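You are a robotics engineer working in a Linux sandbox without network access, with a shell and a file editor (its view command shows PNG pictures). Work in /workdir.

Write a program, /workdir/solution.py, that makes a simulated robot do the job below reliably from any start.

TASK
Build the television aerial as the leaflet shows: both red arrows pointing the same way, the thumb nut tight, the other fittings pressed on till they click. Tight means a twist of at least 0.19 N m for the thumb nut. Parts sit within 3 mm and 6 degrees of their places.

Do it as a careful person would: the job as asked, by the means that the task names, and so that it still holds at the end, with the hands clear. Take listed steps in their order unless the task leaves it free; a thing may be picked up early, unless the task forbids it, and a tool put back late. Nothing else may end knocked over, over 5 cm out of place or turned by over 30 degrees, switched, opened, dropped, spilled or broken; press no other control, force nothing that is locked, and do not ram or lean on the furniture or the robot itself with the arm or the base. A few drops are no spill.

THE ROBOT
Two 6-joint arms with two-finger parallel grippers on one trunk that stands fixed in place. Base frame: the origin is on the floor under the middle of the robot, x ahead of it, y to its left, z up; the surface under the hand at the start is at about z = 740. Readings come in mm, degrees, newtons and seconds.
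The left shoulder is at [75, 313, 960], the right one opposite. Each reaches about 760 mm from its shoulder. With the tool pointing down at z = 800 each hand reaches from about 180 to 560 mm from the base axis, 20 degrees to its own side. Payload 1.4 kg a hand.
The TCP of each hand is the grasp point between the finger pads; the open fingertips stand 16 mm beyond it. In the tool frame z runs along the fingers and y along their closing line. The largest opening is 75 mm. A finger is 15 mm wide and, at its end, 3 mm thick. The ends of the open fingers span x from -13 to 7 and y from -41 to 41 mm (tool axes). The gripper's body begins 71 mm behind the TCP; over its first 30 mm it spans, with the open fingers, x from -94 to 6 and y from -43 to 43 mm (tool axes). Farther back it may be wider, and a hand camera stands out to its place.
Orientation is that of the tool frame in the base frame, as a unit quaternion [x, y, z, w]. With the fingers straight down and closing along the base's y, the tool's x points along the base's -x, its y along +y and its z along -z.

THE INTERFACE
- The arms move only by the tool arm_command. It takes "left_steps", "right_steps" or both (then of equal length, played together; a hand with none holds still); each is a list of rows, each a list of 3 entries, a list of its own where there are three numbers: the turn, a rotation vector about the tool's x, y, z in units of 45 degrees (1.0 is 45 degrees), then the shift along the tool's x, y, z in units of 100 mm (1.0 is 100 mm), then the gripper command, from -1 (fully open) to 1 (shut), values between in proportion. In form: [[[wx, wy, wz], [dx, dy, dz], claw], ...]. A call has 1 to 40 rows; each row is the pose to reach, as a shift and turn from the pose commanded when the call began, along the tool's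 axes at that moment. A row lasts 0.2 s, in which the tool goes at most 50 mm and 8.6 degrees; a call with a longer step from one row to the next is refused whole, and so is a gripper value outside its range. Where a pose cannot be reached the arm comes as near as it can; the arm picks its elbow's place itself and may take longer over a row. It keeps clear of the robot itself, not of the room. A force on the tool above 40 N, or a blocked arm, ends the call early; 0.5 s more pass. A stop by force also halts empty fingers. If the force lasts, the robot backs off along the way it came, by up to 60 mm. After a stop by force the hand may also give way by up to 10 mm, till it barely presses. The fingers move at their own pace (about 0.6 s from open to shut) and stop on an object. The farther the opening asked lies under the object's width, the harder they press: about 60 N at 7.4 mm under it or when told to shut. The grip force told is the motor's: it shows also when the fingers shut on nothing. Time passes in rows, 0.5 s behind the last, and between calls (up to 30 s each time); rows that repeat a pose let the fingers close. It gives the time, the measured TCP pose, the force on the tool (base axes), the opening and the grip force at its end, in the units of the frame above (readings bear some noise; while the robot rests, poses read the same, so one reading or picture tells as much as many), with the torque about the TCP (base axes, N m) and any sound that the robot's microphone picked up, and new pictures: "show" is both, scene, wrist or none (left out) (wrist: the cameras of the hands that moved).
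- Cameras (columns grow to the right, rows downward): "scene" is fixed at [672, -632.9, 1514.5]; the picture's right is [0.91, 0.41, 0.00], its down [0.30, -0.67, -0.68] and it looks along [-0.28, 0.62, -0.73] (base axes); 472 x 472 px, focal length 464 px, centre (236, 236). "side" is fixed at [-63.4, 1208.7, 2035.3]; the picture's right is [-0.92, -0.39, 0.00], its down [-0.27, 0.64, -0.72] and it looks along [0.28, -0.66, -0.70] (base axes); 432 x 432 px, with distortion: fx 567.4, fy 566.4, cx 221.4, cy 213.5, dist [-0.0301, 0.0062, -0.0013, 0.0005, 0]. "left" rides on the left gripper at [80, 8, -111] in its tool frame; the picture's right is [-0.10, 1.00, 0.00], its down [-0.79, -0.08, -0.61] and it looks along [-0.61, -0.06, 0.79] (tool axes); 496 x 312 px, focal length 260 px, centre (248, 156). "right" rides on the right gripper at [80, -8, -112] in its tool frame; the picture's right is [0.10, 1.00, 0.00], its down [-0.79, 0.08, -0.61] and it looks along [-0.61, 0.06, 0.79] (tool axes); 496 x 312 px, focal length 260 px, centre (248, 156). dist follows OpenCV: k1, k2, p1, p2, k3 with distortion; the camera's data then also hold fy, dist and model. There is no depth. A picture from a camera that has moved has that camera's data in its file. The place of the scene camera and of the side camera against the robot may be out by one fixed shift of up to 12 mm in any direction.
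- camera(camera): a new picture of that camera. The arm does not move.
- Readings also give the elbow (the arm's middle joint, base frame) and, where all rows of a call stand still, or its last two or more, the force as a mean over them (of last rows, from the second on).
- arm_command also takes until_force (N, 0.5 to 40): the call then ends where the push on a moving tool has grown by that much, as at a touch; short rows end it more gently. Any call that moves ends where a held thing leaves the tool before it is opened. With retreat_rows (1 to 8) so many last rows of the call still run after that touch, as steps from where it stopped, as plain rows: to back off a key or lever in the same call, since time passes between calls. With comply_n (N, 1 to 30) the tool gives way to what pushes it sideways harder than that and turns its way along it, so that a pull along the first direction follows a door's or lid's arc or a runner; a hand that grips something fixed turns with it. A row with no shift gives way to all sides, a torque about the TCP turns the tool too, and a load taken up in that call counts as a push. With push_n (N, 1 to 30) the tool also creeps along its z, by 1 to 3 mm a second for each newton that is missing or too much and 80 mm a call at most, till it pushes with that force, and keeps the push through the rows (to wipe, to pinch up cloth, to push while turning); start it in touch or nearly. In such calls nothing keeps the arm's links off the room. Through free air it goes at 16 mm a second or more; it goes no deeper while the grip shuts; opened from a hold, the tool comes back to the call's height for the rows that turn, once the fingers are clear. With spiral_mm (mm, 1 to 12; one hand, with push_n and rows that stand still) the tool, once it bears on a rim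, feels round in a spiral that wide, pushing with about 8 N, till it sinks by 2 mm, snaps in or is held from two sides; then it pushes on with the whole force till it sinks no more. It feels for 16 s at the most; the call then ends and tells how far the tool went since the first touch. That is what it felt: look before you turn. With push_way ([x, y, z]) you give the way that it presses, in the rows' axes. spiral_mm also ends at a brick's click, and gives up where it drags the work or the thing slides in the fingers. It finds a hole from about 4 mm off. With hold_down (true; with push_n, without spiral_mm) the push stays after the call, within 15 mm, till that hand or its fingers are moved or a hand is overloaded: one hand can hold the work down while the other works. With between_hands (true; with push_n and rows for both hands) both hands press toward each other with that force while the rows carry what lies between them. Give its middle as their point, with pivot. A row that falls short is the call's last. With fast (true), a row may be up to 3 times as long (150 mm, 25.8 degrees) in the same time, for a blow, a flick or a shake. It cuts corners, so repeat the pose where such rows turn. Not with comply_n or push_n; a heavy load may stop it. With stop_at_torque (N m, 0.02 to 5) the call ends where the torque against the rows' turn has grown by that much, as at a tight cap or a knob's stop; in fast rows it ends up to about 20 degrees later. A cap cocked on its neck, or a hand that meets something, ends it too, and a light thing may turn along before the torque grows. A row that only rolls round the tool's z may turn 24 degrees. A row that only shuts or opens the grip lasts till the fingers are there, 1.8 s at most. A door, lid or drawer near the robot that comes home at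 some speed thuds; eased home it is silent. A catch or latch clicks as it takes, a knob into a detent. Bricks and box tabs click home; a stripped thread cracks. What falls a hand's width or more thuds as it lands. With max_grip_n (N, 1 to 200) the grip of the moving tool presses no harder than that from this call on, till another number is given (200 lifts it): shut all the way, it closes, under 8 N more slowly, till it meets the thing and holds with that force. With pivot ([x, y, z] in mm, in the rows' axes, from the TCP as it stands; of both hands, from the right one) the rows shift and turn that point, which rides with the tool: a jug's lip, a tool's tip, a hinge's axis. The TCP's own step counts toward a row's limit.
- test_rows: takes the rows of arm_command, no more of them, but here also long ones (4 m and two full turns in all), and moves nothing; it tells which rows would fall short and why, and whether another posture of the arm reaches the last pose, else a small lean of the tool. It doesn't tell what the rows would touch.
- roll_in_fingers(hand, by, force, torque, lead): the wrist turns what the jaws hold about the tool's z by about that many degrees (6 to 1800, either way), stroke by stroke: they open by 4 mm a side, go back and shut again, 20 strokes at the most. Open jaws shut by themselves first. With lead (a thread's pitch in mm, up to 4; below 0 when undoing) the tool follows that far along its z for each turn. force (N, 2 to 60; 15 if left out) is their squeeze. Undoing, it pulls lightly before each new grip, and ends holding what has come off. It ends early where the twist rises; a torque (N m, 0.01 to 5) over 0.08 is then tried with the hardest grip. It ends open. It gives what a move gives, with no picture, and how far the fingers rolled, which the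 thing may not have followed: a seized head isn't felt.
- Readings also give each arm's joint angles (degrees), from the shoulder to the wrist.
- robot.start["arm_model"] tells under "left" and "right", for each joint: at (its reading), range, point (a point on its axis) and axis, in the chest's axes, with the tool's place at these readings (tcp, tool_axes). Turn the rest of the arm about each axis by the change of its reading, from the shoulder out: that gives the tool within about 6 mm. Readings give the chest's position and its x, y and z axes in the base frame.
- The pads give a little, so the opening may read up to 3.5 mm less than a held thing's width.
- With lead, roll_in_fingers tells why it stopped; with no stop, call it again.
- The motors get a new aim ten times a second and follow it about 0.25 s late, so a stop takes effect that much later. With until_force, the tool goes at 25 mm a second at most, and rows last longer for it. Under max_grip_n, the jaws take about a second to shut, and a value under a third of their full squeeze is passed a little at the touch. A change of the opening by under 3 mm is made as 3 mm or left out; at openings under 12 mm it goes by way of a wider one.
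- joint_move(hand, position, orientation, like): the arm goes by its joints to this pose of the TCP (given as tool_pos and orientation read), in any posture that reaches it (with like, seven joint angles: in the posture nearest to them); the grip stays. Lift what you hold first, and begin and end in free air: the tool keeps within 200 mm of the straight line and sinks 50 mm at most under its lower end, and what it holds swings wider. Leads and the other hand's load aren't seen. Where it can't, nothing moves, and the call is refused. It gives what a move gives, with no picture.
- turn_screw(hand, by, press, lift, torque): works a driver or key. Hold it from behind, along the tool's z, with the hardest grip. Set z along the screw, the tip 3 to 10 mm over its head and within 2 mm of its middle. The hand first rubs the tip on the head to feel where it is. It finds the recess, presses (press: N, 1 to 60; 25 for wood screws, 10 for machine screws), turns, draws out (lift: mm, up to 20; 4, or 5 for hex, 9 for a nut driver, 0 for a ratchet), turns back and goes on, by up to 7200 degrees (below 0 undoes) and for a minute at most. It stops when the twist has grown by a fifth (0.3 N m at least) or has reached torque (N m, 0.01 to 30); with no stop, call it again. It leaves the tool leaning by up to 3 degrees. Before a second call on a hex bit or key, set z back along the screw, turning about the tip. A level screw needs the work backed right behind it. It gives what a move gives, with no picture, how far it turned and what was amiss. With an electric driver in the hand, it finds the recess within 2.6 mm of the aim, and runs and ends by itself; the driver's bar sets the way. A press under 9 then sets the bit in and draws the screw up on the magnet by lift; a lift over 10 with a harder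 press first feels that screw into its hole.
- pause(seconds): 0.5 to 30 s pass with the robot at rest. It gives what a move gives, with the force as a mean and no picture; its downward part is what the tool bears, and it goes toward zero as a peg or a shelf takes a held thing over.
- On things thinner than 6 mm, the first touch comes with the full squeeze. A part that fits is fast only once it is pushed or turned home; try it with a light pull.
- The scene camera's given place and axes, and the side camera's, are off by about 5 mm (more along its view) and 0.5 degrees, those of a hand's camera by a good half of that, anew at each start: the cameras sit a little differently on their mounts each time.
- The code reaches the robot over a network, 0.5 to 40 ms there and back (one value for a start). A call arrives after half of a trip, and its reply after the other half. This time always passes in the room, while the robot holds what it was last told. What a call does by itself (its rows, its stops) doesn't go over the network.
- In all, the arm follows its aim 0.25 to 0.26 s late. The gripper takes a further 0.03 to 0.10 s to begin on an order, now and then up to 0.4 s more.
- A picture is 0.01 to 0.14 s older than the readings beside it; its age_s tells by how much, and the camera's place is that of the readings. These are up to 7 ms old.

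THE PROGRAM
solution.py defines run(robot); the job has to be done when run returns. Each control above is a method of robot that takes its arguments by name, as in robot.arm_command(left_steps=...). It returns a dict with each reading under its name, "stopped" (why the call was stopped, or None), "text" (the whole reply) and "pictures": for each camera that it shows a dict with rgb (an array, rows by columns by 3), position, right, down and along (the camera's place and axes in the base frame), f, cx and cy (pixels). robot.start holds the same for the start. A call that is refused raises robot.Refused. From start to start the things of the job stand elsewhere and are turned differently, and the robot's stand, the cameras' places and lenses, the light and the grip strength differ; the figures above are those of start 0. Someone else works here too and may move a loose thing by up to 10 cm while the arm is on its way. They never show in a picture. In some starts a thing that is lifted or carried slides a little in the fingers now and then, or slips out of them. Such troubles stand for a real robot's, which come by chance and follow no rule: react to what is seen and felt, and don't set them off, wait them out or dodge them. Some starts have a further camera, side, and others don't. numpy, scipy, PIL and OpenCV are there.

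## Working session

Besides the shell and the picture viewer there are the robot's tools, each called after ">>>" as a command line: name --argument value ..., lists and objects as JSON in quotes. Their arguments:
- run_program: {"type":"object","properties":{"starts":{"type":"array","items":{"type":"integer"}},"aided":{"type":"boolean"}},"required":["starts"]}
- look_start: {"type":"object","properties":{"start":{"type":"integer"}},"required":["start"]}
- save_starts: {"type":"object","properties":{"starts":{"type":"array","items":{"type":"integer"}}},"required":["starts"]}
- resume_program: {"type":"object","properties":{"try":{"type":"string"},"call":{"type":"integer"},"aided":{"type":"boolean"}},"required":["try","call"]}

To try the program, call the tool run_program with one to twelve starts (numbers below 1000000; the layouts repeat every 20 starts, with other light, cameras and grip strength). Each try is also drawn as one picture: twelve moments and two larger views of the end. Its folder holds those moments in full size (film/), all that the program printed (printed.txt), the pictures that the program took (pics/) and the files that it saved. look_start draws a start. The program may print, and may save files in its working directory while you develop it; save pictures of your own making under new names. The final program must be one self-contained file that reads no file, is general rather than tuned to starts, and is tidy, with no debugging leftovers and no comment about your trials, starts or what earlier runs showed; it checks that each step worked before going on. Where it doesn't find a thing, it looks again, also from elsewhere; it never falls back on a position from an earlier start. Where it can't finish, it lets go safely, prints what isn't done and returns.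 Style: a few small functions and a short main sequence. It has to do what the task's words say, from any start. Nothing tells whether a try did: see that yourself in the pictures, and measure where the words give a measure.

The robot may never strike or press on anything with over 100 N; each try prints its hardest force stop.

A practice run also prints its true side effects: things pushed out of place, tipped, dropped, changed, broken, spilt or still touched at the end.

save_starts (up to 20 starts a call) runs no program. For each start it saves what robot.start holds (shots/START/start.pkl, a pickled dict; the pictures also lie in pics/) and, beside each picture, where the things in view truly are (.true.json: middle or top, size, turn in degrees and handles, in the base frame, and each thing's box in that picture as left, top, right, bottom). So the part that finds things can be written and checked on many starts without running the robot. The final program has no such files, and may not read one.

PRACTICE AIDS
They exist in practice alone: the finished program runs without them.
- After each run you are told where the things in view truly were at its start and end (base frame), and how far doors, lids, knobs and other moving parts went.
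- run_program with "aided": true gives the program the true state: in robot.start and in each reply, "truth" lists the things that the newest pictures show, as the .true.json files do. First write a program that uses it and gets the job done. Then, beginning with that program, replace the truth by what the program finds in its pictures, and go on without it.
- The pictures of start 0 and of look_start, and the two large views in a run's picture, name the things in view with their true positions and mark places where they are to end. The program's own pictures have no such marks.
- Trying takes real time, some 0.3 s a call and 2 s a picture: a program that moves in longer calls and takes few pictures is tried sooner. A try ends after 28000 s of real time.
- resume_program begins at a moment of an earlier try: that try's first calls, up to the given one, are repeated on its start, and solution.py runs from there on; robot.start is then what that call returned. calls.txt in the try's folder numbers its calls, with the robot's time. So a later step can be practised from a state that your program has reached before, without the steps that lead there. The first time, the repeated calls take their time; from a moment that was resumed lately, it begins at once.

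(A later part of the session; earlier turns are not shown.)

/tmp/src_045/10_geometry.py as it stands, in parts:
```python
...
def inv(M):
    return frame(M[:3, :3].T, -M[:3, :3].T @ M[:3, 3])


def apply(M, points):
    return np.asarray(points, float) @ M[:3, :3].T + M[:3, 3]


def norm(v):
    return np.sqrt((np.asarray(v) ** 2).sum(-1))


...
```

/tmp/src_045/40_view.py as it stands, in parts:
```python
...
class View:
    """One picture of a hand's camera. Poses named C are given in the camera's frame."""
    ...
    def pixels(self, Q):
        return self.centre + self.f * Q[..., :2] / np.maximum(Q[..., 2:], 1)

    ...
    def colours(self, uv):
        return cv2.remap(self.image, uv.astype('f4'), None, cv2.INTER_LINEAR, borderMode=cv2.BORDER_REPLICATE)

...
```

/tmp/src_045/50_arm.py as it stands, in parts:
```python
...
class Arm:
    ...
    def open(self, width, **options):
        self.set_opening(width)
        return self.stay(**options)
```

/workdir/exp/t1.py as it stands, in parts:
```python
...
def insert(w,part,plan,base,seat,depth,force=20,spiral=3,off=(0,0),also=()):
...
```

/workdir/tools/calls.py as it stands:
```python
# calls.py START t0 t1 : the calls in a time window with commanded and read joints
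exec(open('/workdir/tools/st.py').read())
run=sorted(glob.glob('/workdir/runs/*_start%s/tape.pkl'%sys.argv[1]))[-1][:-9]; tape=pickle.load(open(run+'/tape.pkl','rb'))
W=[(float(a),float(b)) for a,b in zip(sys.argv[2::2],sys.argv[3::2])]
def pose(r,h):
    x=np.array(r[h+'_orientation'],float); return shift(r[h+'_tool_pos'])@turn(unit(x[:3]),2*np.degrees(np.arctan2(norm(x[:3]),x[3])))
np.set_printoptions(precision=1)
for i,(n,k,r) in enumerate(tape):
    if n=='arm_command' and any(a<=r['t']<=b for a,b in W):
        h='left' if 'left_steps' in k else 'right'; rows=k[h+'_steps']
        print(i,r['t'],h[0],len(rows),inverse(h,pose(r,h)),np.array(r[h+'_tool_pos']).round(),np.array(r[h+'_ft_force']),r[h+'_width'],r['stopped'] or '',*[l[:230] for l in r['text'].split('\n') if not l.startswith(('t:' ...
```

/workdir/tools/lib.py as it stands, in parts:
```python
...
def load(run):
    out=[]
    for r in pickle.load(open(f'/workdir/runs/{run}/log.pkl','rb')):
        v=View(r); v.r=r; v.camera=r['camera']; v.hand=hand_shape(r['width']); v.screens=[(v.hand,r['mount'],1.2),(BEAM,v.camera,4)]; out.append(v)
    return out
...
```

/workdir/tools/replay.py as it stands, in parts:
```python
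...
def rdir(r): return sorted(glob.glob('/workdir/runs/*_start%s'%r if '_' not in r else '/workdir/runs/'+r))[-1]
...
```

View /workdir/v/a.png

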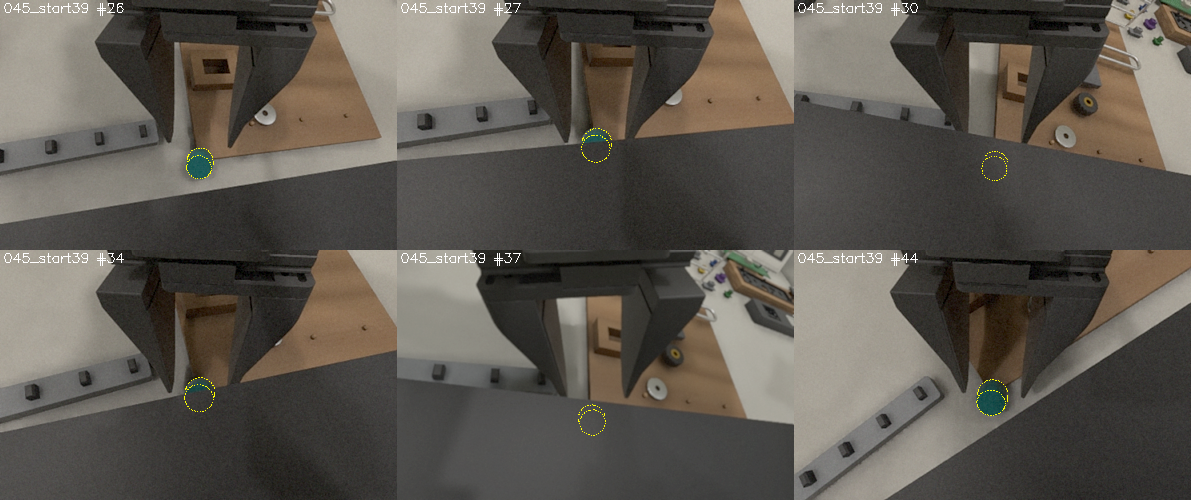

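```bash
cd /workdir && cat > /tmp/be.py <<'E'
exec(open('/workdir/tools/lib.py').read())
import sys
sys.path.insert(0,'/workdir/tools'); from replay import rdir
L=pickle.load(open(rdir('045_start39')+'/log.pkl','rb'))
ims=[]
for i in (26,27,30,34,37,44):
    r=dict(L[i]); r['rgb']=cv2.imdecode(r['rgb'],1); v=View(r); cam=r.get('cam2',r['camera'])
    im=np.ascontiguousarray(r['rgb'][...,::-1])
    for (x,z),c in (((153,852),(0,255,255)),((157,856),(255,255,0)),((162,859),(255,0,255))):
        P=np.array([[x,y,z] for y in np.arange(-440,440,2.)]); Q=apply(inv(cam),P); Q=Q[Q[:,2]>5]
        for u in v.pixels(Q): cv2.circle(im,tuple(int(a) for a in u),1,c,-1)
    print(i,cam[:3,3].round())
    ims.append(cv2.resize(im,None,fx=.8,fy=.8))
cv2.imwrite('/workdir/v/a.png',np.vstack([np.hstack(ims[:3]),np.hstack(ims[3:])]))
E
python /tmp/be.py; cat src/80_plan.py
```

```text
26 [ 165. -231.  935.]
27 [ 153. -235.  908.]
30 [ 137. -217.  922.]
34 [ 150. -244.  911.]
37 [ 139. -204.  918.]
44 [ 163. -276.  912.]


# ---------------------------------------------------------------- planning a move

BACK_OFF = 45
LEG = 60
TIPS, REST_OF_HAND = [0, 3], [1, 2, 4, 5, 6, 7, 8, 9]


def strain(arm, G, pressing=False):
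    """A price for tool poses that are slanted or near the joints' limits, or in which the wrist is too soft to press."""
    Q = arm.solve(G)
    spare, slant = arm.leeway(Q), np.degrees(np.arccos(np.clip(-G[..., 2, 2], -1, 1)))
    price = np.maximum(0, 22 - spare) * 1.5 + np.maximum(0, 60 - Q[..., 2]) / 2 + slant ** 2 / 150
    if pressing:
        azimuth, pitch = np.radians([Q[..., 0], Q[..., 1:4].sum(-1)])
        lever = norm(G[..., :2, :3] @ TCP[:3, 3] + 74 * np.stack([np.cos(azimuth), np.sin(azimuth)], -1) * np.sin(pitch)[..., None])
        price += np.minimum(np.maximum(0, lever - 70) ** 2 / 60, 3 * LEG)
    return np.where(spare < 6, np.inf, price)


def fitting(world, arm, G, width, boxes, rise):
    """The price of the hand's want of room in a pose, and the opening that suits there."""
    Q = arm.solve(np.array([G, G @ shift(0, 0, -BACK_OFF), shift(0, 0, rise) @ G]))
    if arm.leeway(Q).min() < 4:
        return np.inf, None
    options = [(np.inf, None)]
    for spare in (16, 11, 7):
        hand = hand_bodies(width, spare)
        tips = separation(apply(G, hand[TIPS]), boxes)
        sides = min(separation(apply(G @ shift(0, 0, -4), hand[TIPS]), boxes), tips + 4)
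        room = min(world.room(arm, q, hand[REST_OF_HAND], boxes) for q in Q)
        if tips > -1.5 and sides > .5 and room > 2.5:
            price = 5 * max(0, 4 - sides) + 2 * max(0, 14 - room) + 6 * max(0, 8 - room) + 1.5 * (16 - spare)
            options.append((price, width + spare))
        if options[-1][0] < 7 or room < -4 or tips < -5:
            break
    return min(options, key=lambda option: option[0])


class Floor:
    """A map of how far each place of the table is from the things on it and from its bounds."""

    def __init__(self, world, boxes, margin=(0, 0)):
        self.low = world.area[0] - 40
        self.points = grid(self.low, world.area[1] + 120)
        inside = (self.points[..., :2] > world.area[0]) & (self.points[..., :2] < world.area[1] + margin)
        free = inside.all(-1).astype('u1')
        for box in boxes:
            cv2.fillConvexPoly(free, cv2.convexHull(np.rint((box[:, 1::-1] - self.low[::-1]) / CELL).astype('i4')), 0)
        self.map = cv2.distanceTransform(free, cv2.DIST_L2, 5) * CELL - CELL / 2

    def room(self, points):
        k = np.clip(np.rint((points[..., :2] - self.low) / CELL).astype(int), 0, np.subtract(self.map.shape, 1))
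        return self.map[k[..., 0], k[..., 1]]


def free_spots(world, part):
    """Places, well apart, where the table or a board is flat and free."""
    boxes = world.boxes([other for other in world.known() if other is not part])
    low = boxes[:, :, 2].max(1) < BOARD + 6
    floor = Floor(world, boxes[~low])
    floor.points[..., 2] = world.ground(floor.points)
    size = min(norm((part.body - part.middle)[0, :2]), 25) + 12
    rough = cv2.morphologyEx(floor.points[..., 2], cv2.MORPH_GRADIENT, np.ones((2 * int(size / CELL) + 1,) * 2)) > 1
    rough |= Floor(world, boxes[low & (boxes[:, :, 2].min(1) > TABLE + 4)]).map < size
    reach = np.min([np.abs(norm(floor.points[..., :2] - shoulder(hand)[:2]) - 330) for hand in SIDE], 0)
    score = np.minimum(floor.map, 70) - reach / 6 - norm(floor.points - world.middle(part)) / 20
    score[rough | (floor.map < size)] = -np.inf
    for _ in range(16):
        spot = floor.points[np.unravel_index(score.argmax(), score.shape)]
        if score.max() > -np.inf:
            yield spot
        score[norm(floor.points - spot) < 55] = -np.inf


def waystations(world, part):
    """Poses in which a part may be set down to be taken anew."""
    rests = part.rests[:1] if world.where(part)[2, 2] > .9 or part.name == 'boom' else part.rests
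    return [shift(spot) @ turn(Z, yaw) @ rest for spot in free_spots(world, part) for rest in rests
            for yaw in range(0, 360 // len(part.turns) if abs(rest[2, 2]) > .9 else 360, 30)]


class Leg:
    """One move of a part: the arm, its grip, the openings at both ends and the pose that the part is left in."""

    def __init__(self, arm, grip, width, openings, source, target, settled):
        self.arm, self.grip, self.width, self.openings = arm, grip, width, openings
        self.source, self.target, self.settled = source, target, settled


class Planner:
    """Finds the cheapest moves that take a part from the first of some poses to the second by way of the
    others, or aside to any of these. Prices are kept for taking and leaving, by pose, arm, turn of the part and grip.
    They hold the arm's strain at first; the room for the hand is added where it matters."""

    def __init__(self, world, part, poses, aside=False, makeshifts=()):
        self.world, self.part, self.openings, self.free = world, part, {}, {0, 1}
        self.goals = np.arange(len(poses)) > 1 if aside else np.arange(len(poses)) == 1
        self.boxes = [world.obstacles(arm, [part]) for arm in world.arms]
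        own, held = as_boxes(part.shape.boxes), part.holder in world.arms
        self.ways = [(inv(part.pose), part.leg.width, 0)] if held else []
        self.ways += [way for way in [*part.ways, *makeshifts] if separation(apply(way[0], hand_bodies(way[1], 7)[REST_OF_HAND]), own) > 1]
        self.grips = np.array([way[0] for way in self.ways])
        tips, axis = np.array([0, part.tip, -part.tip] if part.tip else [0]), X if part.arrow else Y
        self.options = np.array([M @ shift(part.middle) @ turn(axis, tip) @ shift(-part.middle) for tip in tips for M in part.turns])
        self.poses = np.array(poses)[:, None] @ self.options
        lowest = (self.poses[:, :, 2, :3] @ part.body.T).min(-1) + self.poses[:, :, 2, 3]
        self.poses[2:, len(part.turns):, 2, 3] += (lowest[:, :1] - lowest)[2:, len(part.turns):]
        prices = np.array([self.strains(k) for k in range(len(poses))])
        tipped = np.repeat(tips != 0, len(part.turns))[:, None]
        self.prices = np.array([np.where(tipped, np.inf, prices), prices + 15 * tipped])
        self.prices[1, 0] = self.prices[0, 1] = np.inf
        self.prices[1, 1, :, len(part.turns):] = self.prices[1, 1, ..., [way[1] < 5 for way in self.ways]] = np.inf
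        self.prices[1, 1, ..., [.1 < abs(way[0][2, 1]) < .5 for way in self.ways]] += 2 * LEG
        if held:
            taking = (0, 0, world.arms.index(part.holder), 0, 0)
            self.prices[0, 0] = np.inf
            self.prices[taking], self.openings[taking] = 0, None

    def strains(self, pose):
        """Prices by arm, turn and grip at one pose; the hand's poses in moves that have failed cost more."""
        G = self.poses[pose, :, None] @ self.grips
        clear = (G[..., 2, :3] @ hand_bodies(30)[[2, 6, 9], :].reshape(-1, 3).T).min(-1) + G[..., 2, 3] > TABLE + 3
        prices = np.full((len(self.world.arms),) + clear.shape, np.inf)
        for k, arm in enumerate(self.world.arms):
            prices[k, clear] = strain(arm, G[clear], pose == 1 and self.part.catch)
            for F in [end @ leg.grip for leg in self.part.failures if leg.arm is arm for end in (leg.source, leg.target)]:
                prices[k] += 30 * np.exp(-(((G - F) * (2, 2, 2, .02)) ** 2).sum((-1, -2)))
        if pose == 1 and self.part.name == 'nut':
            prices += 500 / ((prices < np.inf).sum(1, keepdims=True) + 1e-3)
        return prices

    def cheapest(self):
        """The cheapest moves by the prices as they stand, as indices of their takings and leavings."""
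        take, leave = self.prices.min(3)
        take = take + [way[2] + LEG for way in self.ways]
        onward = [np.where(self.goals, 0, np.inf)]
        for _ in range(4):
            held = (leave + onward[-1][:, None, None]).min(0)
            onward.append(np.minimum(onward[0], (take + held).min((1, 2))))
        pose, steps = 0, []
        while not self.goals[pose] and onward[-1][pose] < np.inf:
            onward.pop()
            ends = leave + onward[-1][:, None, None]
            arm, way = np.unravel_index((take[pose] + ends.min(0)).argmin(), take[pose].shape)
            for side, pose in enumerate((pose, ends[:, arm, way].argmin())):
                steps.append((side, pose, arm, self.prices[side, pose, arm, :, way].argmin(), way))
        return steps

    def check(self, step):
        side, pose, arm, option, way = step
        if pose not in self.free:
            self.free.add(pose)
            if any(separation(apply(self.poses[pose, 0], self.part.shape.boxes) + up * Z, self.boxes[arm]) < need
                   for up, need in ((1.5, 1), (25, 6), (55, 10))):
                self.prices[:, pose] = np.inf
                return
        price, self.openings[step] = fitting(self.world, self.world.arms[arm], self.poses[pose, option] @ self.grips[way],
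                                             self.ways[way][1], self.boxes[arm], 20 + self.part.depth * (pose < 2))
        self.prices[step] += price

    def solve(self):
        """The first of the cheapest moves and the price of them all."""
        for _ in range(2500):
            steps = self.cheapest()
            if not steps:
                break
            open_steps = [step for step in steps if step not in self.openings]
            if open_steps:
                self.check(min(open_steps, key=lambda step: step[1]))
                continue
            (_, _, arm, turned, way), (_, pose, _, option, _) = steps[:2]
            back = inv(self.options[turned])
            return (Leg(self.world.arms[arm], self.options[turned] @ self.grips[way], self.ways[way][1],
                        [self.openings[step] for step in steps[:2]], self.poses[0, 0], self.poses[pose, option] @ back,
                        None if pose == 1 else self.poses[pose, option % len(self.part.turns)] @ back),
                    sum(self.prices[step] + (self.ways[step[4]][2] + LEG) / 2 for step in steps))
        return None, np.inf


def plan(world, part):
    """The next move of a part on the way to its seat, if there is one, and the price of the whole way."""
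    ends = [world.where(part), world.where(part.base) @ part.seat]
    leg, price = Planner(world, part, ends).solve()
    if price > 2 * LEG + 20 and part.holder is not part.base:
        poses, bars = ends + waystations(world, part), by_the_bars(part, ends[0])
        leg, price = min((leg, price), Planner(world, part, poses).solve(), key=lambda plan: plan[1])
        if leg is None and bars:
            return Planner(world, part, poses, makeshifts=bars).solve()
    return leg, price
```

View /workdir/v/a.png

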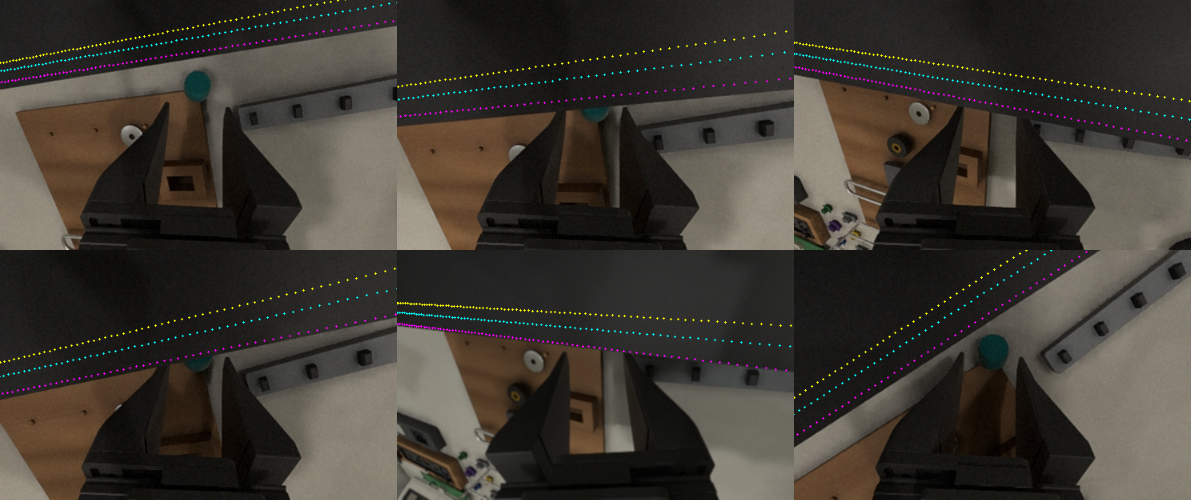

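```bash
cd /workdir && cat > /tmp/be2.py <<'E'
exec(open('/workdir/tools/lib.py').read())
import sys
sys.path.insert(0,'/workdir/tools'); from replay import rdir
for s in (39,38,43,24,29,30,36,31):
    L=pickle.load(open(rdir('045_start%d'%s)+'/log.pkl','rb'))
    A=[];B=[];C=[]
    for i,r in enumerate(L):
        r=dict(r); cam=r.get('cam2',r['camera']); e=cam[:3,3]
        if e[0]>330 or i<14: continue
        r['rgb']=cv2.imdecode(r['rgb'],1); v=View(r)
        d0=np.array([160-e[0],858-e[2]]); R=norm(d0); n=np.array([-d0[1],d0[0]])/R
        offs=np.arange(-16,16.1,.25); ys=np.arange(max(-420,e[1]-150),min(420,e[1]+150),4.)
        if len(ys)<8: continue
        P=np.array([[[160+o*n[0],y,858+o*n[1]] for o in offs] for y in ys]); Q=apply(inv(cam),P); uv=v.pixels(Q)
        ok=((Q[...,2]>20)&(uv>3).all(-1)&(uv<v.size-4).all(-1)).all(1)&(uv[...,1]<150).all(1)
        if ok.sum()<8: continue
        g=v.colours(uv[ok]).mean(-1); G=np.median(np.diff(g,axis=1),0); G=np.convolve(G,np.ones(5),'same'); k=G.argmax()
        if G[k]<12: continue
        A.append(n); B.append(offs[k]+.125); C.append(e[[0,2]])
    A,B=np.array(A),np.array(B)
    if len(A)<3: print(s,len(A)); continue
    w=np.ones(len(A))
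    for _ in range(20):
        x=np.linalg.lstsq(A*w[:,None],B*w,rcond=None)[0]; w=1/np.sqrt(1+((A@x-B)/1.5)**2)
    print(s,len(A),(x+[160,858]).round(1),np.median(np.abs(A@x-B)).round(1),'angles',np.degrees(np.arctan2(A[:,1],A[:,0])).round().min(),np.degrees(np.arctan2(A[:,1],A[:,0])).round().max())
E
python /tmp/be2.py; grep -n '!' runs/045_start39/log.txt | grep -v snap | head; grep -n "BEAM\|TRUNK" src/*.py
```

```text
39 11 [165.1 855.7] 0.9 angles -15.0 20.0
38 0
43 1
24 0
29 4 [155.8 791.3] 0.3 angles -17.0 -8.0
30 1
36 0
31 0
69: 381.4    ! left None [] True [0.  0.  0.3] 39.0
src/60_world.py:6:BEAM = Shape().box(400, 880, 780, 852, x=-47, see=0)
src/60_world.py:7:TRUNK = as_boxes(np.array([cuboid((-100, -448, 775), (162, 448, 859)), cuboid((-100, -85, 850), (110, 85, 1500))]))
src/60_world.py:125:        bodies = [BENCH.boxes, BEAM.boxes, self.fence]
src/60_world.py:143:        own = [np.concatenate(pair) for pair in zip(own, TRUNK)]
src/60_world.py:186:        view.screen(BEAM, back, 4)
src/70_moves.py:127:    tall = [(BEAM, np.eye(4))] + [(p.shape, inv(world.where(p))) for p in world.known()
```

```bash
cd /workdir && ls -d runs/04[0-4]_start* runs/03[5-9]_start* | tr '\n' ' ' | sed 's/runs\///g' ; sed -i "s/^for s in (39.*/for s in sys.argv[1:]:/; s/rdir('045_start%d'%s)/rdir(s)/" /tmp/be2.py; sed -i "s/    if len(A)<3: print(s,len(A)); continue/    if len(A)<4: continue/" /tmp/be2.py; echo; python /tmp/be2.py $(for d in runs/04[0-4]_start* runs/03[5-9]_start*; do [ -f $d/log.pkl ] && basename $d; done) 2>&1 | tail -30; sed -n 112,154p src/70_moves.py
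```

```text
035_start23 036_start20 036_start21 036_start22 036_start23 036_start24 036_start25 037_start20 037_start21 037_start22 037_start23 037_start26 037_start27 037_start28 038_start21 039_start26 039_start27 039_start29 039_start30 039_start31 039_start32 039_start33 039_start34 040_start29 041_start31 042_start31 043_start31 044_start26 044_start27 044_start33 044_start35 044_start36 044_start37 044_start38 044_start39 
044_start39 15 [166.2 837.4] 0.1 angles -14.0 4.0
037_start28 5 [164.2 829.2] 0.8 angles -14.0 7.0
039_start29 5 [160.  817.2] 0.3 angles -14.0 -1.0
039_start30 7 [160.3 813.7] 0.8 angles -18.0 -1.0

def viewpoint(world, arm, point, distance, unlike, facing, room):
    """A posture whose camera has a clear view of a point: from another direction than those
    in `unlike`, and as much along the line `facing` as may be. Gives its price too."""
    sight = unit(np.array([-.33, 0, .94]))
    poses = np.array([pointing((0, 0, 0), yaw, pitch) for yaw in range(-180, 180, 15) for pitch in (-20, -5, 10, 25, 40)])
    spans = np.repeat([1, 1.2, 1.5, 2], len(poses))
    poses = np.tile(poses, (4, 1, 1))
    ways = poses[:, :3, :3] @ sight
    poses[:, :3, 3] = point - ways * distance * spans[:, None] - poses[:, :3, :3] @ arm.mount[:3, 3]
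    Q = arm.solve(poses)
    cost = effort(arm, Q) + 200 * spans + 40 * np.abs(ways[:, 2] + .88) - 300 * np.minimum(np.abs(ways @ facing), .6)
    for other in unlike:
        cost += 200 * np.exp(-(norm(ways - other) / .45) ** 2)
    boxes, hand = world.obstacles(arm), world.hand(arm)
    tall = [(BEAM, np.eye(4))] + [(p.shape, inv(world.where(p))) for p in world.known()
                                  if arm not in p.lineage() and norm(world.where(p)[:2, 3] - point[:2]) > 20]
    for k in np.argsort(cost):
        eye = apply(poses[k], arm.mount[:3, 3])
        if arm.leeway(Q[k]) > 7 and world.room(arm, Q[k], hand, boxes) > room and not any(
                hidden(S.solids, apply(M, eye), apply(M, [point - 30 * ways[k]]), 10)[0] for S, M in tall):
            return cost[k] + norm(point - shoulder(arm.hand)) / 2, arm, Q[k], ways[k]
    return np.inf, arm, None, None


def look_at(world, point, distance, unlike, arms=None, facing=0 * Z, room=20):
    """Takes a picture of a point, if it can be seen; its direction is added to the list `unlike`."""
    _, arm, q, way = min((viewpoint(world, arm, point, distance, unlike, facing, room) for arm in arms or world.arms),
                         key=lambda option: option[0])
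    if q is None:
        return None
    travel(world, arm, q, show=True)
    unlike.append(way)
    return picture(world, arm)


def picture(world, arm):
    """The newest picture of a hand's camera, tied to the big things in it."""
    view = world.picture(arm)
    for part in world.known():
        if part.seat is None:
            world.track(view, part, .58)
    return view
```

```bash
cd /workdir && ls runs/045_start39 | grep -v state_ ; python tools/calls.py 39 378 386 | cut -c1-260; grep -n -i "stop" runs/045_start39/calls.txt | head -5 | cut -c1-300; cat src/50_arm.py | sed -n 60,186p
```

```text
calls.txt
film
film.png
log.pkl
log.txt
pics
printed.txt
solution.py
tape.pkl
130 379.3 l 4 [-63.9  45.7  89.6  46.6  15.   20.8] [200. -49. 775.] [ 0.6 -0.3  0.9] 39.0 
131 380.5 l 3 [-64.4  46.   90.2  45.4  14.9  20.2] [197. -50. 770.] [ 0.5  0.1 -0.2] 39.0 
132 381.4 l 5 [-64.4  46.1  90.2  45.3  14.9  20.2] [197. -51. 770.] [0.  0.  0.3] 39.0  left hand out of reach, approached as far as the arm can: row 2 (row 2: the arm would meet the robot's body; short by 5.0 mm and 0.0 degrees)
133 382.7 l 4 [-64.4  46.   90.3  45.2  14.9  20.3] [197. -50. 770.] [ 0.5  0.5 -1. ] 39.0 
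134 383.4 l 1 [-64.4  46.   90.3  45.2  14.9  20.3] [197. -50. 770.] [-0.5  0.5  1. ] 39.0 
135 384.9 l 5 [-63.   42.6  87.   53.2  14.5  21.8] [206. -44. 807.] [-0.3 -0.8 -1. ] 39.0 

    def causes(self, q):
        """What each of the four errors is multiplied by in a posture."""
        F = np.array(chain(self.hand, q))
        arms, axes = apply(F[5], 90 * Z) - F[:6, :3, 3], F[range(6), :3, JOINT_AXES]
        levers = (axes[:, 1] * arms[:, 0] - axes[:, 0] * arms[:, 1] - [0, 350, 300, 0, 0, 0]) / 100
        return np.array([np.ones(6), np.ones(6), levers, (q - [0, 15, 100, 50, 0, 0]) / 60])

    def error(self, q):
        return (self.errors * self.causes(q)).sum(0)

    def frames(self, q):
        return shift(self.origin) @ np.array(chain(self.hand, q))

    def solve(self, G):
        return inverse(self.hand, shift(-self.origin) @ G)

    def leeway(self, q):
        """Degrees left before a joint's limit."""
        read = q - self.errors[1]
        return np.minimum(read - LOW, HIGH - read).min(-1)

    def tool_at(self, read):
        return self.frames(read + self.error(read))[6]

    @property
    def q(self):
        return self.read + self.error(self.read)

    @property
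    def tool(self):
        return self.tool_at(self.read)

    def call(self, rows, show=None, **options):
        if show:
            options['show'] = 'wrist'
        reply = self.take(self.robot.arm_command(**{self.hand + '_steps': rows}, **options))
        if self.load and self.width < max(self.held - 4, EMPTY):
            part, self.load = self.load, None
            self.rebase()
            if self.width > EMPTY:
                self.load, self.held = part, self.width
            raise Astray(part, 'has slipped')
        return reply

    def stay(self, rows=1, **options):
        return self.call([[[0, 0, 0], [0, 0, 0], self.claw]] * rows, **options)

    def send(self, aims, **options):
        """Commands tool poses, one a row, or more where a step is too long. False if the arm fell short."""
        poses = [self.command]
        for aim in aims:
            last = poses[-1]
            n = int(max(np.divide(apart(last, aim), (48, 8.3)))) + 1
            poses += [between(last, aim, (k + 1) / n) for k in range(n)]
        for k in range(1, len(poses), 40):
            steps = [gap(self.command, pose) for pose in poses[k:k + 40]]
            self.command = poses[k:k + 40][-1]
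            reply = self.call([[(np.degrees(g[3:]) / 45).tolist(), (g[:3] / 100).tolist(), self.claw] for g in steps],
                              **(options if k + 40 >= len(poses) else {}))
            if reply['stopped'] or 'out of reach' in reply['text']:
                self.rebase()
                return False
        return True

    def follow(self, targets, free=True, push=(0, 0, 0), point=(0, 0, 0), **options):
        """Runs through true joint angles, allowing for friction. What is out of reach is given up in reach,
        not in height. In free air the arm's lag is measured anew."""
        aims, last, error = [], self.target, self.error(self.read)
        for q in targets:
            self.way, last = np.where(np.abs(q - last) > .04, np.sign(q - last), self.way), q
            error = self.error(q - error)
            aim = q - error + self.lag + FRICTION * self.way + self.give(q, push, point)
            aim += max(0, LOW[2] - aim[2]) * BEND
            aims.append(forward(self.hand, np.clip(aim, LOW, HIGH)))
        self.target = last
        if not self.send(aims, **options):
            return False
        if free:
            miss = np.abs(last - self.q).max()
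            self.lag = self.lag + .6 * (last - self.q) / max(1, miss)
            self.lag /= max(1, np.abs(self.lag).max() / 1.8)
            return miss < 2.5
        return True

    def glide(self, *legs, **options):
        """Moves the tool through straight legs, each a number of rows and the pose that it ends in."""
        poses = [self.frames(self.target)[6]]
        for rows, goal in legs:
            poses += [between(poses[-1], goal, (k + 1) / rows) for k in range(rows)]
        return self.follow(self.solve(np.array(poses[1:])), **options)

    def line(self, goal, pace=12.0, **options):
        """Moves the tool straight to a pose, by at most `pace` mm a row."""
        distance, angle = apart(self.frames(self.target)[6], goal)
        if not (distance < 80 and angle < 45):
            raise Trouble('the %s hand is far from where it should be' % self.hand)
        return self.glide((int(max(distance / pace, angle / min(6, pace / 2))) + 1, goal), (1, goal), **options)

    def bear(self, force, point=(0, 0, 0), torque=(0, 0, 0), rows=3, **options):
        """Stays where it is and presses with a force at a point; with no force it comes to rest."""
        self.target = self.q
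        aim = forward(self.hand, self.read + self.lag + self.give(self.q, force, point, torque))
        return self.send([between(self.command, aim, min(1, (k + 1) / rows)) for k in range(rows + 1)], **options)

    def relax(self, **options):
        return self.bear((0, 0, 0), **options)

    def sweep(self, path, **options):
        """Moves through postures by the joints, easing into each. A doubtful record of the command drifts on the way."""
        targets = []
        for a, b in zip(path, path[1:]):
            stations = [forward(self.hand, q) for q in np.linspace(a, b, 7)]
            distance, angle = np.max([apart(A, B) for A, B in zip(stations, stations[1:])], 0) * 6
            n = int(max(distance / 36, angle / 7)) + 1
            targets += [a + (b - a) * t for t in np.r_[np.arange(1, n) / n, 1 - .35 / n, 1]]
        arrived = self.follow(targets + targets[-1:], **options)
        if arrived and self.unsure and np.abs(inverse(self.hand, self.command) - self.read).max() > 1:
            self.anchor(FRICTION * self.way)
        return arrived

    def set_opening(self, width):
        self.claw = float(np.clip(1 - width / 37.5, -1, 1))

    def open(self, width, **options):
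        self.set_opening(width)
        return self.stay(**options)
```

```bash
cd /workdir && cat > /tmp/st.py <<'E'
import pickle,sys,glob,numpy as np
for d in sorted(glob.glob('/workdir/runs/%s_start*'%sys.argv[1])):
    T=pickle.load(open(d+'/tape.pkl','rb')); best=(0,0)
    for i,(n,k,r) in enumerate(T):
        if r.get('stopped'): print(d[-8:],i,r['t'],r['stopped'])
        for h in ('left','right'):
            f=r.get(h+'_ft_force')
            if f is not None: best=max(best,(np.linalg.norm(f),r['t']))
    print(d[-8:],'max force %.1f at %.1f'%best,'end t',T[-1][2]['t'],'troubles',open(d+'/log.txt').read().count('TROUBLE'), open(d+'/printed.txt').read().strip().split('\n')[-1][:80])
E
cp /tmp/st.py tools/st.py; python tools/st.py 045; grep -h TROUBLE runs/045_*/log.txt | cut -c1-120; grep -h twist runs/045_*/log.txt | tail -12 | cut -c1-150; cat src/86_nut.py
```

```text
_start24 max force 16.5 at 98.6 end t 1252.9 troubles 1 rss 297 MB cpu 230 s wall 1104 s
_start29 max force 35.1 at 1103.8 end t 1258.7 troubles 0 rss 327 MB cpu 207 s wall 1076 s
_start30 max force 22.4 at 1268.2 end t 1529.1 troubles 0 rss 291 MB cpu 211 s wall 1237 s
_start31 max force 22.3 at 1006.2 end t 1257.3 troubles 0 rss 262 MB cpu 180 s wall 1065 s
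_start36 419 877.6 stopped in row 6 (left hand): the held thing left the tool; the commanded pose is now the measured one
_start36 max force 22.5 at 722.0 end t 1264.6 troubles 1 rss 289 MB cpu 205 s wall 1065 s
_start38 max force 21.6 at 888.0 end t 1150.6 troubles 0 rss 356 MB cpu 183 s wall 1020 s
_start39 517 1126.8 stopped in row 3 (left hand): the force on the tool passed its limit at 40 N (the readings are from after the stop); the commanded pose is now the measured one
_start39 max force 22.8 at 1271.3 end t 1492.2 troubles 6 rss 298 MB cpu 304 s wall 1302 s
_start43 max force 22.3 at 1095.5 end t 1242.5 troubles 0 rss 349 MB cpu 184 s wall 1067 s
1040.9 TROUBLE the blue isn't where it was blue(217 422 760 y-2 t0) T(216 422 760 y-2 t0 z748)
 879.0 TROUBLE the yellow has slipped yellow(357 438 938 y-3 t1) T(434 481 764 y-46 t90 z742)
 191.2 TROUBLE the knob isn't where it was knob(187 -272 755 y11 t35) T(186 -267 753 y148 t34 z740)
 210.8 TROUBLE the knob isn't where it was knob(187 -271 751 y9 t35) T(186 -267 753 y148 t34 z740)
 231.9 TROUBLE the knob isn't where it was knob(186 -271 756 y4 t34) T(186 -267 753 y148 t34 z740)
 259.2 TROUBLE the knob isn't where it was knob(186 -271 754 y-1 t35) T(186 -267 753 y148 t34 z740)
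 287.0 TROUBLE the knob isn't where it was knob(186 -271 754 y-5 t34) T(186 -267 753 y148 t34 z740)
 384.9 TROUBLE the fingers have missed the boom boom(200 -44 750 y-84 t0) T(203 -40 749 y-85 t0 z740)
 512.6   twist 151 144 -1.8 [ 0.05 -0.16  0.06] [-0.9  0.3  1.1] T(345 16 882 y27 t0 z875)
 513.8   twist 137 130 -1.9 [-0.1  -0.45  0.05] [-1.5  1.6  0.9] T(345 16 882 y13 t0 z875)
 514.9   twist 123 116 -1.9 [-0.09 -0.32  0.02] [ 0.4 -0.2  0.5] T(345 16 882 y-1 t0 z875)
 516.0   twist 109 102 -1.9 [-0.02 -0.18  0.1 ] [-1.1  0.6  0.2] T(345 16 882 y-15 t0 z875)
 517.2   twist 95 88 -2.0 [ 0.04 -0.16  0.09] [-0.2 -0.2  0.3] T(345 16 882 y-28 t0 z875)
 529.1   twist 305 298 -1.7 [0.3  0.15 0.17] [ 1.2 -2.3  3.3] T(345 16 882 y-41 t0 z875)
 530.1   twist 294 294 -1.7 [0.2  0.03 0.21] [-0.5 -1.3  2.2] T(345 16 882 y-45 t0 z875)
 531.0   twist 290 290 -1.7 [0.19 0.05 0.24] [ 0.5 -0.7  2.3] T(345 16 882 y-48 t0 z875)
 532.0   twist 286 286 -1.7 [0.24 0.   0.32] [-0.2 -0.2  1.9] T(345 16 882 y-52 t0 z875)
 532.9   twist 282 282 -1.7 [ 0.16 -0.01  0.26] [-1.7  0.4 -0.1] T(345 16 882 y-56 t0 z875)
 533.8   twist 278 278 -1.7 [ 0.07 -0.04  0.32] [-0.7 -1.1  2.3] T(345 16 882 y-60 t0 z875)
 534.8   twist 274 274 -1.7 [ 0.1  -0.07  0.4 ] [-1.1 -1.1  1.9] T(345 16 882 y-63 t0 z875)


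# ---------------------------------------------------------------- the thumb nut

PITCH = 1.0
TWIST = .26
PROOF = .2
STEP = 8


def stroke(world, arm, nut, ways):
    """The widest turn, clockwise from above, that a hand has room for on the nut.
    Gives its merit, the way to hold the nut, and the turns of the nut along it."""
    seat, boxes, yaws = world.where(nut.base) @ nut.seat, world.obstacles(arm, [nut]), np.arange(360, -360, -STEP)
    turned, best = seat @ np.array([turn(Z, yaw) for yaw in yaws]), (0, None, None)
    for grip, width, _ in ways:
        Q, over = arm.solve(turned @ grip), arm.solve(shift(nut.depth * Z) @ turned @ grip @ shift(-BACK_OFF * Z))
        good = (arm.leeway(Q) > 6) & (arm.leeway(over) > 4) & (np.abs(np.diff(Q, axis=0, prepend=Q[:1])).max(1) < 30)
        good[good] = [world.room(arm, q, hand_bodies(width, 12)[REST_OF_HAND], boxes) > 6 for q in Q[good]]
        run = 0
        for k, ok in enumerate(good):
            run = (run + 1) * ok
            merit = (run - 1) * (1 - abs(grip[0, 2]) * .8)
            if merit > best[0]:
                best = (merit, (grip, width), yaws[k + 1 - run:k + 1])
    return best


def twist(world, arm, grip, yaws, level, **options):
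    """Turns the hand round the mast's screw, with the nut's grip at a height."""
    nut = world.parts['nut']
    axis = world.where(nut.base) @ nut.seat @ shift(level * Z)
    arm.follow(arm.solve(np.array([axis @ turn(Z, yaw) @ grip for yaw in [*yaws, yaws[-1]]])), **options)


def turning(start, end):
    return np.linspace(start, end, int(abs(end - start) / (STEP + .1)) + 2)[1:]


def start_nut(world, nut, leg):
    """Sets the held nut on the screw and turns it till the thread has taken it."""
    arm = leg.arm
    yaws = stroke(world, arm, nut, [(leg.grip, leg.width, 0)])[2]
    if yaws is None:
        yaws = yaw_of(inv(world.where(nut.base)) @ leg.target) + np.array([STEP, 0, -STEP])
    yaws = yaws[max(0, len(yaws) // 2 - 5):][:11]
    arrive(world, nut, nut.seat @ turn(Z, yaws[0]))
    for k in range(6):
        rim = nut.seat @ shift(apply(turn(Z, 90 * k), 1.5 * X) * (k > 1) + nut.depth * Z) @ turn(Z, yaws[0])
        if k:
            hover(world, nut, rim @ shift(3 * Z))
        carry_to(world, nut, rim @ shift(-6 * Z), 1.2, free=False)
        twist(world, arm, inv(nut.pose), yaws, nut.depth - 6, free=False)
        arm.relax()
        world.jostle(.2, .2)
        if holds_fast(nut):
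            break
        twist(world, arm, inv(nut.pose), yaws[::-1], nut.depth + 6)
    else:
        raise Trouble("the thread doesn't take the nut")
    let_go(world, arm, leg.openings[1], nut.seat @ shift(0, 0, nut.depth - 1.2), spread(.4, .4, 1, .7, .7, 1), nut.base)
    if not confirm(world, nut):
        raise Astray(nut)


def turn_nut(world, arm, grip, yaws):
    """Makes one stroke with the nut, in ever smaller steps as it comes down and bears.
    Tells whether it is tight, and where the hand stands."""
    nut = world.parts['nut']
    level, yaw, felt, proof = height(world, nut), yaws[0], 0, 0
    while yaw > yaws[-1] and proof < PROOF:
        last, yaw = yaw, max(yaws[-1], yaw - (4 if felt > TWIST / 2 else max(14, (level - 1) * 360 / PITCH)))
        level -= (last - yaw) / 360 * PITCH
        twist(world, arm, grip, turning(last, yaw), level - 1.5, free=False)
        felt = arm.torque[2]
        proof += max(0, felt - TWIST)
    arm.relax()
    nut.pose = nut.seat @ shift(0, 0, max(0, level))
    world.loosen(nut, spread(.1, .1, .2, 0, 0, 0))
    world.jostle(.3, 4 if felt > TWIST else .2)
    return proof >= PROOF, yaw


def tighten(world, nut):
    """Runs the nut down stroke by stroke till it is tight."""
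    (merit, way, yaws), arm = max(((stroke(world, arm, nut, nut.ways[:5]), arm) for arm in world.arms), key=lambda s: s[0][0])
    if merit < 2:
        raise Trouble('no hand has room to turn the nut')
    grip, opening = way[0], way[1] + 12
    grasp(world, arm, nut, turn(Z, yaws[0] - yaw_of(nut.pose)) @ grip, way[1], opening)
    for _ in range(int(2 * nut.depth / PITCH * 360 / np.ptp(yaws))):
        tight, yaw = turn_nut(world, arm, grip, yaws)
        arm.open(opening)
        if tight:
            arm.line(arm.tool @ shift(-BACK_OFF * Z), 8, free=False, show=True)
            if not confirm(world, nut) or height(world, nut) > 2:
                raise Trouble("the nut has stuck before it was down")
            return
        twist(world, arm, grip, turning(yaw, yaws[0]), height(world, nut), show=True)
        see(world, arm, *nut.lineage()[::-1])
        arm.line(world.where(nut.base) @ nut.seat @ shift(0, 0, height(world, nut)) @ turn(Z, yaws[0]) @ grip, 3)
        arm.open(0)
    raise Trouble("the nut doesn't get tight")
```

```bash
cd /workdir && awk '$1>1085 && $1<1145' runs/045_start39/log.txt | sed 's/  */ /g; s/\[ /[/g' | cut -c1-170; python tools/calls.py 39 1120 1135 | cut -c1-200; echo; awk '$1>1075 && $1<1112' runs/045_start29/log.txt | sed 's/  */ /g; s/\[ /[/g' | cut -c1-170;  python tools/calls.py 29 1098 1108 | cut -c1-200; awk '$1>1015 && $1<1050' runs/045_start24/log.txt | sed 's/  */ /g; s/\[ /[/g' | cut -c1-170
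```

```text
1093.1 wiped [1.25 0.88 4.37 0.66 -0.35 -0.05] [-1.1 0.4 1.9]
1104.5 pressed False [0.42 1.82 5.09 1.15 -0.43 0.07]
1104.5 rim [0.42 1.82 5.09 1.15 -0.43 0.07] [-2.8 1.5 -0.1] T(373 67 890 y53 t1 z877)
1106.9 load #143 foot0.63 mast0.83 boom0.73 yell0.50 [-0.03 -0.16 0.57 0.79 -0.01 -0.44] 13.2 (array([1.3, -1.2, -1.9]),)
1108.1 above [0.08 -0.12 -0.24 0.08 -0.05 0.02] [-0.01 0.12 -0.23 0.19 -0.05 0. ]
1117.0 wiped [-0.12 1.45 3.54 0.78 0.32 -0.09] [3. -1.7 2.6]
1126.8 ! left stopped in row 3 (left hand): the force on the tool passed its limit at 40 N (the readings are from after the stop); the commanded pose is now the measured 
1129.4 pressed True [1.41 2.44 -3.14 2.14 0.08 -0.22]
1129.4 entered [1.41 2.44 -3.14 2.14 0.08 -0.22] [1.6 -1.1 1. ]
1132.0 confirm True #144 foot0.68 mast0.78 boom0.72 yell0.73 [-0.02 0.02 -0.98 -0.03 -0.33 -0.1 ]
1132.0 SITS yellow(374 65 881 y53 t1) T(374 66 882 y52 t0 z870) [-0.02 0.02 -0.98 -0.03 -0.33 -0.1 ]
1132.0 SAVED yellow call 521

1077.7 hold 13.1 [0. 0.7 0.3] [-0. 1.1 1.41 0.04 0. -0. ]
1080.1 load #144 foot0.66 blue0.62 [-0.08 -0.33 -0.5 -0.43 0.72 0.27] 13.1
1088.1 load #145 foot0.86 mast0.64 boom0.83 blue0.70 [-0.09 -0.62 -0.77 -0.74 0.67 0.2 ] 13.1 (array([1.5, -0.3, -0.9]),)
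1089.7 load #146 foot0.86 mast0.63 boom0.81 blue0.71 [-0.08 -0.74 -0.93 -0.78 0.6 0.19] 13.1 (array([1.4, -0.3, -1.7]),)
1091.8 above [-0.19 -0.13 0.04 0.02 0.2 -0.08] [-0.06 -0.08 0.14 -0.1 -0.22 -0.11]
1103.8 ! left None ['heard: snap'] False [1.8 -0.4 35.1] 13.2
1105.1 pressed True [0.09 -1.95 -1.7 -1.02 -1.14 0.07]
1105.1 entered [0.09 -1.95 -1.7 -1.02 -1.14 0.07] [-1.9 0. -0.3]
1107.9 confirm True #147 foot0.83 mast0.64 boom0.82 blue0.74 [0.02 -0.08 -0.44 -0.06 0.07 -0.32]
1107.9 SITS blue(420 75 881 y53 t1) T(424 76 882 y-127 t0 z870) [0.02 -0.08 -0.44 -0.06 0.07 -0.32]
1107.9 SAVED blue call 504
1016.8 ! left None ['heard: snap'] False [-0.8 -0.3 12.4] 13.3
1018.2 pressed True [0.26 -1.59 -2.31 -0.56 -0.13 -0.13]
1018.2 entered [0.26 -1.59 -2.31 -0.56 -0.13 -0.13] [-1.3 0.6 0.4]
1021.0 confirm True #144 foot0.82 mast0.54 boom0.79 gree0.75 [-0.02 -0.01 -0.93 -0.06 -0.14 -0.45]
1021.0 SITS green(399 161 881 y65 t1) T(398 164 882 y-114 t0 z870) [-0.02 -0.01 -0.93 -0.06 -0.14 -0.45]
1021.0 SAVED green call 455
1031.8 examine True blue(216 423 760 y-2 t0) T(216 422 760 y-2 t0 z748) #146 q0.69 lead2.86 odds1.6 n2
1031.8 plan blue left final 20 [36, 36] [33. 10. 146. 23. -0. 35.] [-11. 23. 95. 63. -0. -76.] cpu0.1
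1039.5 see #147 foot0.71 blue0.60
1040.9 TROUBLE the blue isn't where it was blue(217 422 760 y-2 t0) T(216 422 760 y-2 t0 z748)Traceback (most recent call last):
  File "/workdir/tools/calls.py", line 11, in <module>
    print(i,r['t'],h[0],len(rows),inverse(h,pose(r,h)),np.array(r[h+'_tool_pos']).round(),np.array(r[h+'_ft_force']),r[h+'_width'],r['stopped'] or '',*[l[:230] for l in r['text'].split('\n') if not l.startswith(('t:','left_','right_','chest','truth','pic')) and len(l)>3 and ('reach' in l or 'heard' in l or 'short' in l)])
                                  ^^^^^^^
NameError: name 'inverse' is not defined. Did you mean: 'reversed'?
Traceback (most recent call last):
  File "/workdir/tools/calls.py", line 11, in <module>
    print(i,r['t'],h[0],len(rows),inverse(h,pose(r,h)),np.array(r[h+'_tool_pos']).round(),np.array(r[h+'_ft_force']),r[h+'_width'],r['stopped'] or '',*[l[:230] for l in r['text'].split('\n') if not l.startswith(('t:','left_','right_','chest','truth','pic')) and len(l)>3 and ('reach' in l or 'heard' in l or 'short' in l)])
                                  ^^^^^^^
NameError: name 'inverse' is not defined. Did you mean: 'reversed'?
```

```bash
cd /workdir && mv tools/st.py tools/stops.py; grep -l "st\.py" tools/* exp/*.py 2>/dev/null; cat tools/calls.py; cat tools/lib.py | head -30; ls tools
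```

```text
tools/calls.py
tools/cmd.py
tools/vw.py
# calls.py START t0 t1 : the calls in a time window with commanded and read joints
exec(open('/workdir/tools/st.py').read())
run=sorted(glob.glob('/workdir/runs/*_start%s/tape.pkl'%sys.argv[1]))[-1][:-9]; tape=pickle.load(open(run+'/tape.pkl','rb'))
W=[(float(a),float(b)) for a,b in zip(sys.argv[2::2],sys.argv[3::2])]
def pose(r,h):
    x=np.array(r[h+'_orientation'],float); return shift(r[h+'_tool_pos'])@turn(unit(x[:3]),2*np.degrees(np.arctan2(norm(x[:3]),x[3])))
np.set_printoptions(precision=1)
for i,(n,k,r) in enumerate(tape):
    if n=='arm_command' and any(a<=r['t']<=b for a,b in W):
        h='left' if 'left_steps' in k else 'right'; rows=k[h+'_steps']
        print(i,r['t'],h[0],len(rows),inverse(h,pose(r,h)),np.array(r[h+'_tool_pos']).round(),np.array(r[h+'_ft_force']),r[h+'_width'],r['stopped'] or '',*[l[:230] for l in r['text'].split('\n') if not l.startswith(('t:','left_','right_','chest','truth','pic')) and len(l)>3 and ('reach' in l or 'heard' in l or 'short' in l)])
import glob as _g
exec(''.join(open(f).read() for f in sorted(_g.glob('/workdir/src/[1-8]*.py')))+open('/workdir/exp/common.py').read())
def load(run):
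    out=[]
    for r in pickle.load(open(f'/workdir/runs/{run}/log.pkl','rb')):
        v=View(r); v.r=r; v.camera=r['camera']; v.hand=hand_shape(r['width']); v.screens=[(v.hand,r['mount'],1.2),(BEAM,v.camera,4)]; out.append(v)
    return out
def draw(v,items,scale=3,g=1.6,box=None):
    im=cv2.resize(np.ascontiguousarray(v.rgb[:,:,::-1]),None,fx=scale,fy=scale,interpolation=cv2.INTER_CUBIC); im=(255*(im/255.)**(1/g)).astype(np.uint8)
    for shape,C,*col in items:
        P=v.outline(shape,C,2.)[0]
        for u in (v.pixels(apply(C,P))+.5)*scale-.5: cv2.circle(im,tuple(int(round(a)) for a in u),0,col[0] if col else (0,255,255),-1)
    if box is not None:
        (u,w),(a,b)=box; im=cv2.getRectSubPix(im,(a,b),(float(round((u+.5)*scale))+.5*((a+1)%2),float(round((w+.5)*scale))+.5*((b+1)%2)))
    return np.ascontiguousarray(im[::-1,::-1])
def sheet(ims,c,out='/workdir/v/a.png'):
    H=max(i.shape[0] for i in ims); W=max(i.shape[1] for i in ims); o=np.zeros((H*-(-len(ims)//c),W*c,3),np.uint8)
    for k,i in enumerate(ims): o[k//c*H:k//c*H+i.shape[0],k%c*W:k%c*W+i.shape[1]]=i
    cv2.imwrite(out,o)
def start_truth(s):
    import json; th={}
    for f in _g.glob(f'/workdir/shots/{s%20}/pics/*.true.json'): th.update(truths({'truth':json.load(open(f))['things']}))
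    return th
def calibrate(build,theta,obs,sig=1.5,iters=10,spans=(4,2),fixed=()):
    names=[k for k in theta if k not in fixed]; t0=dict(theta)
    for it in range(iters):
        cache={}; n=len(names); A=np.eye(n)/sig**2; b=-np.array([theta[k]-t0[k] for k in names])/sig**2; gs=[]; rs=[]
        for o in obs:
            arg=o.get('arg')
            if arg not in cache: cache[arg]=[build(theta,arg)]+[build({**theta,k:theta[k]+.02},arg) for k in names]
armfit.py
b.py
base.py
cal.py
calls.py
clicks.py
cmd.py
crop.py
ed.py
ekf.py
fall.py
fb.py
fing.py
fq.py
fsum.py
kin.py
lib.py
models.py
mont.py
ortho.py
p.py
pr.py
q.py
refl.py
replay.py
rt.py
shape.py
show.py
stiff.py
stops.py
sum.py
sv.py
sv2.py
svm.py
svt.py
sw.py
tab.py
tab2.py
vis.py
vw.py
why.py
```

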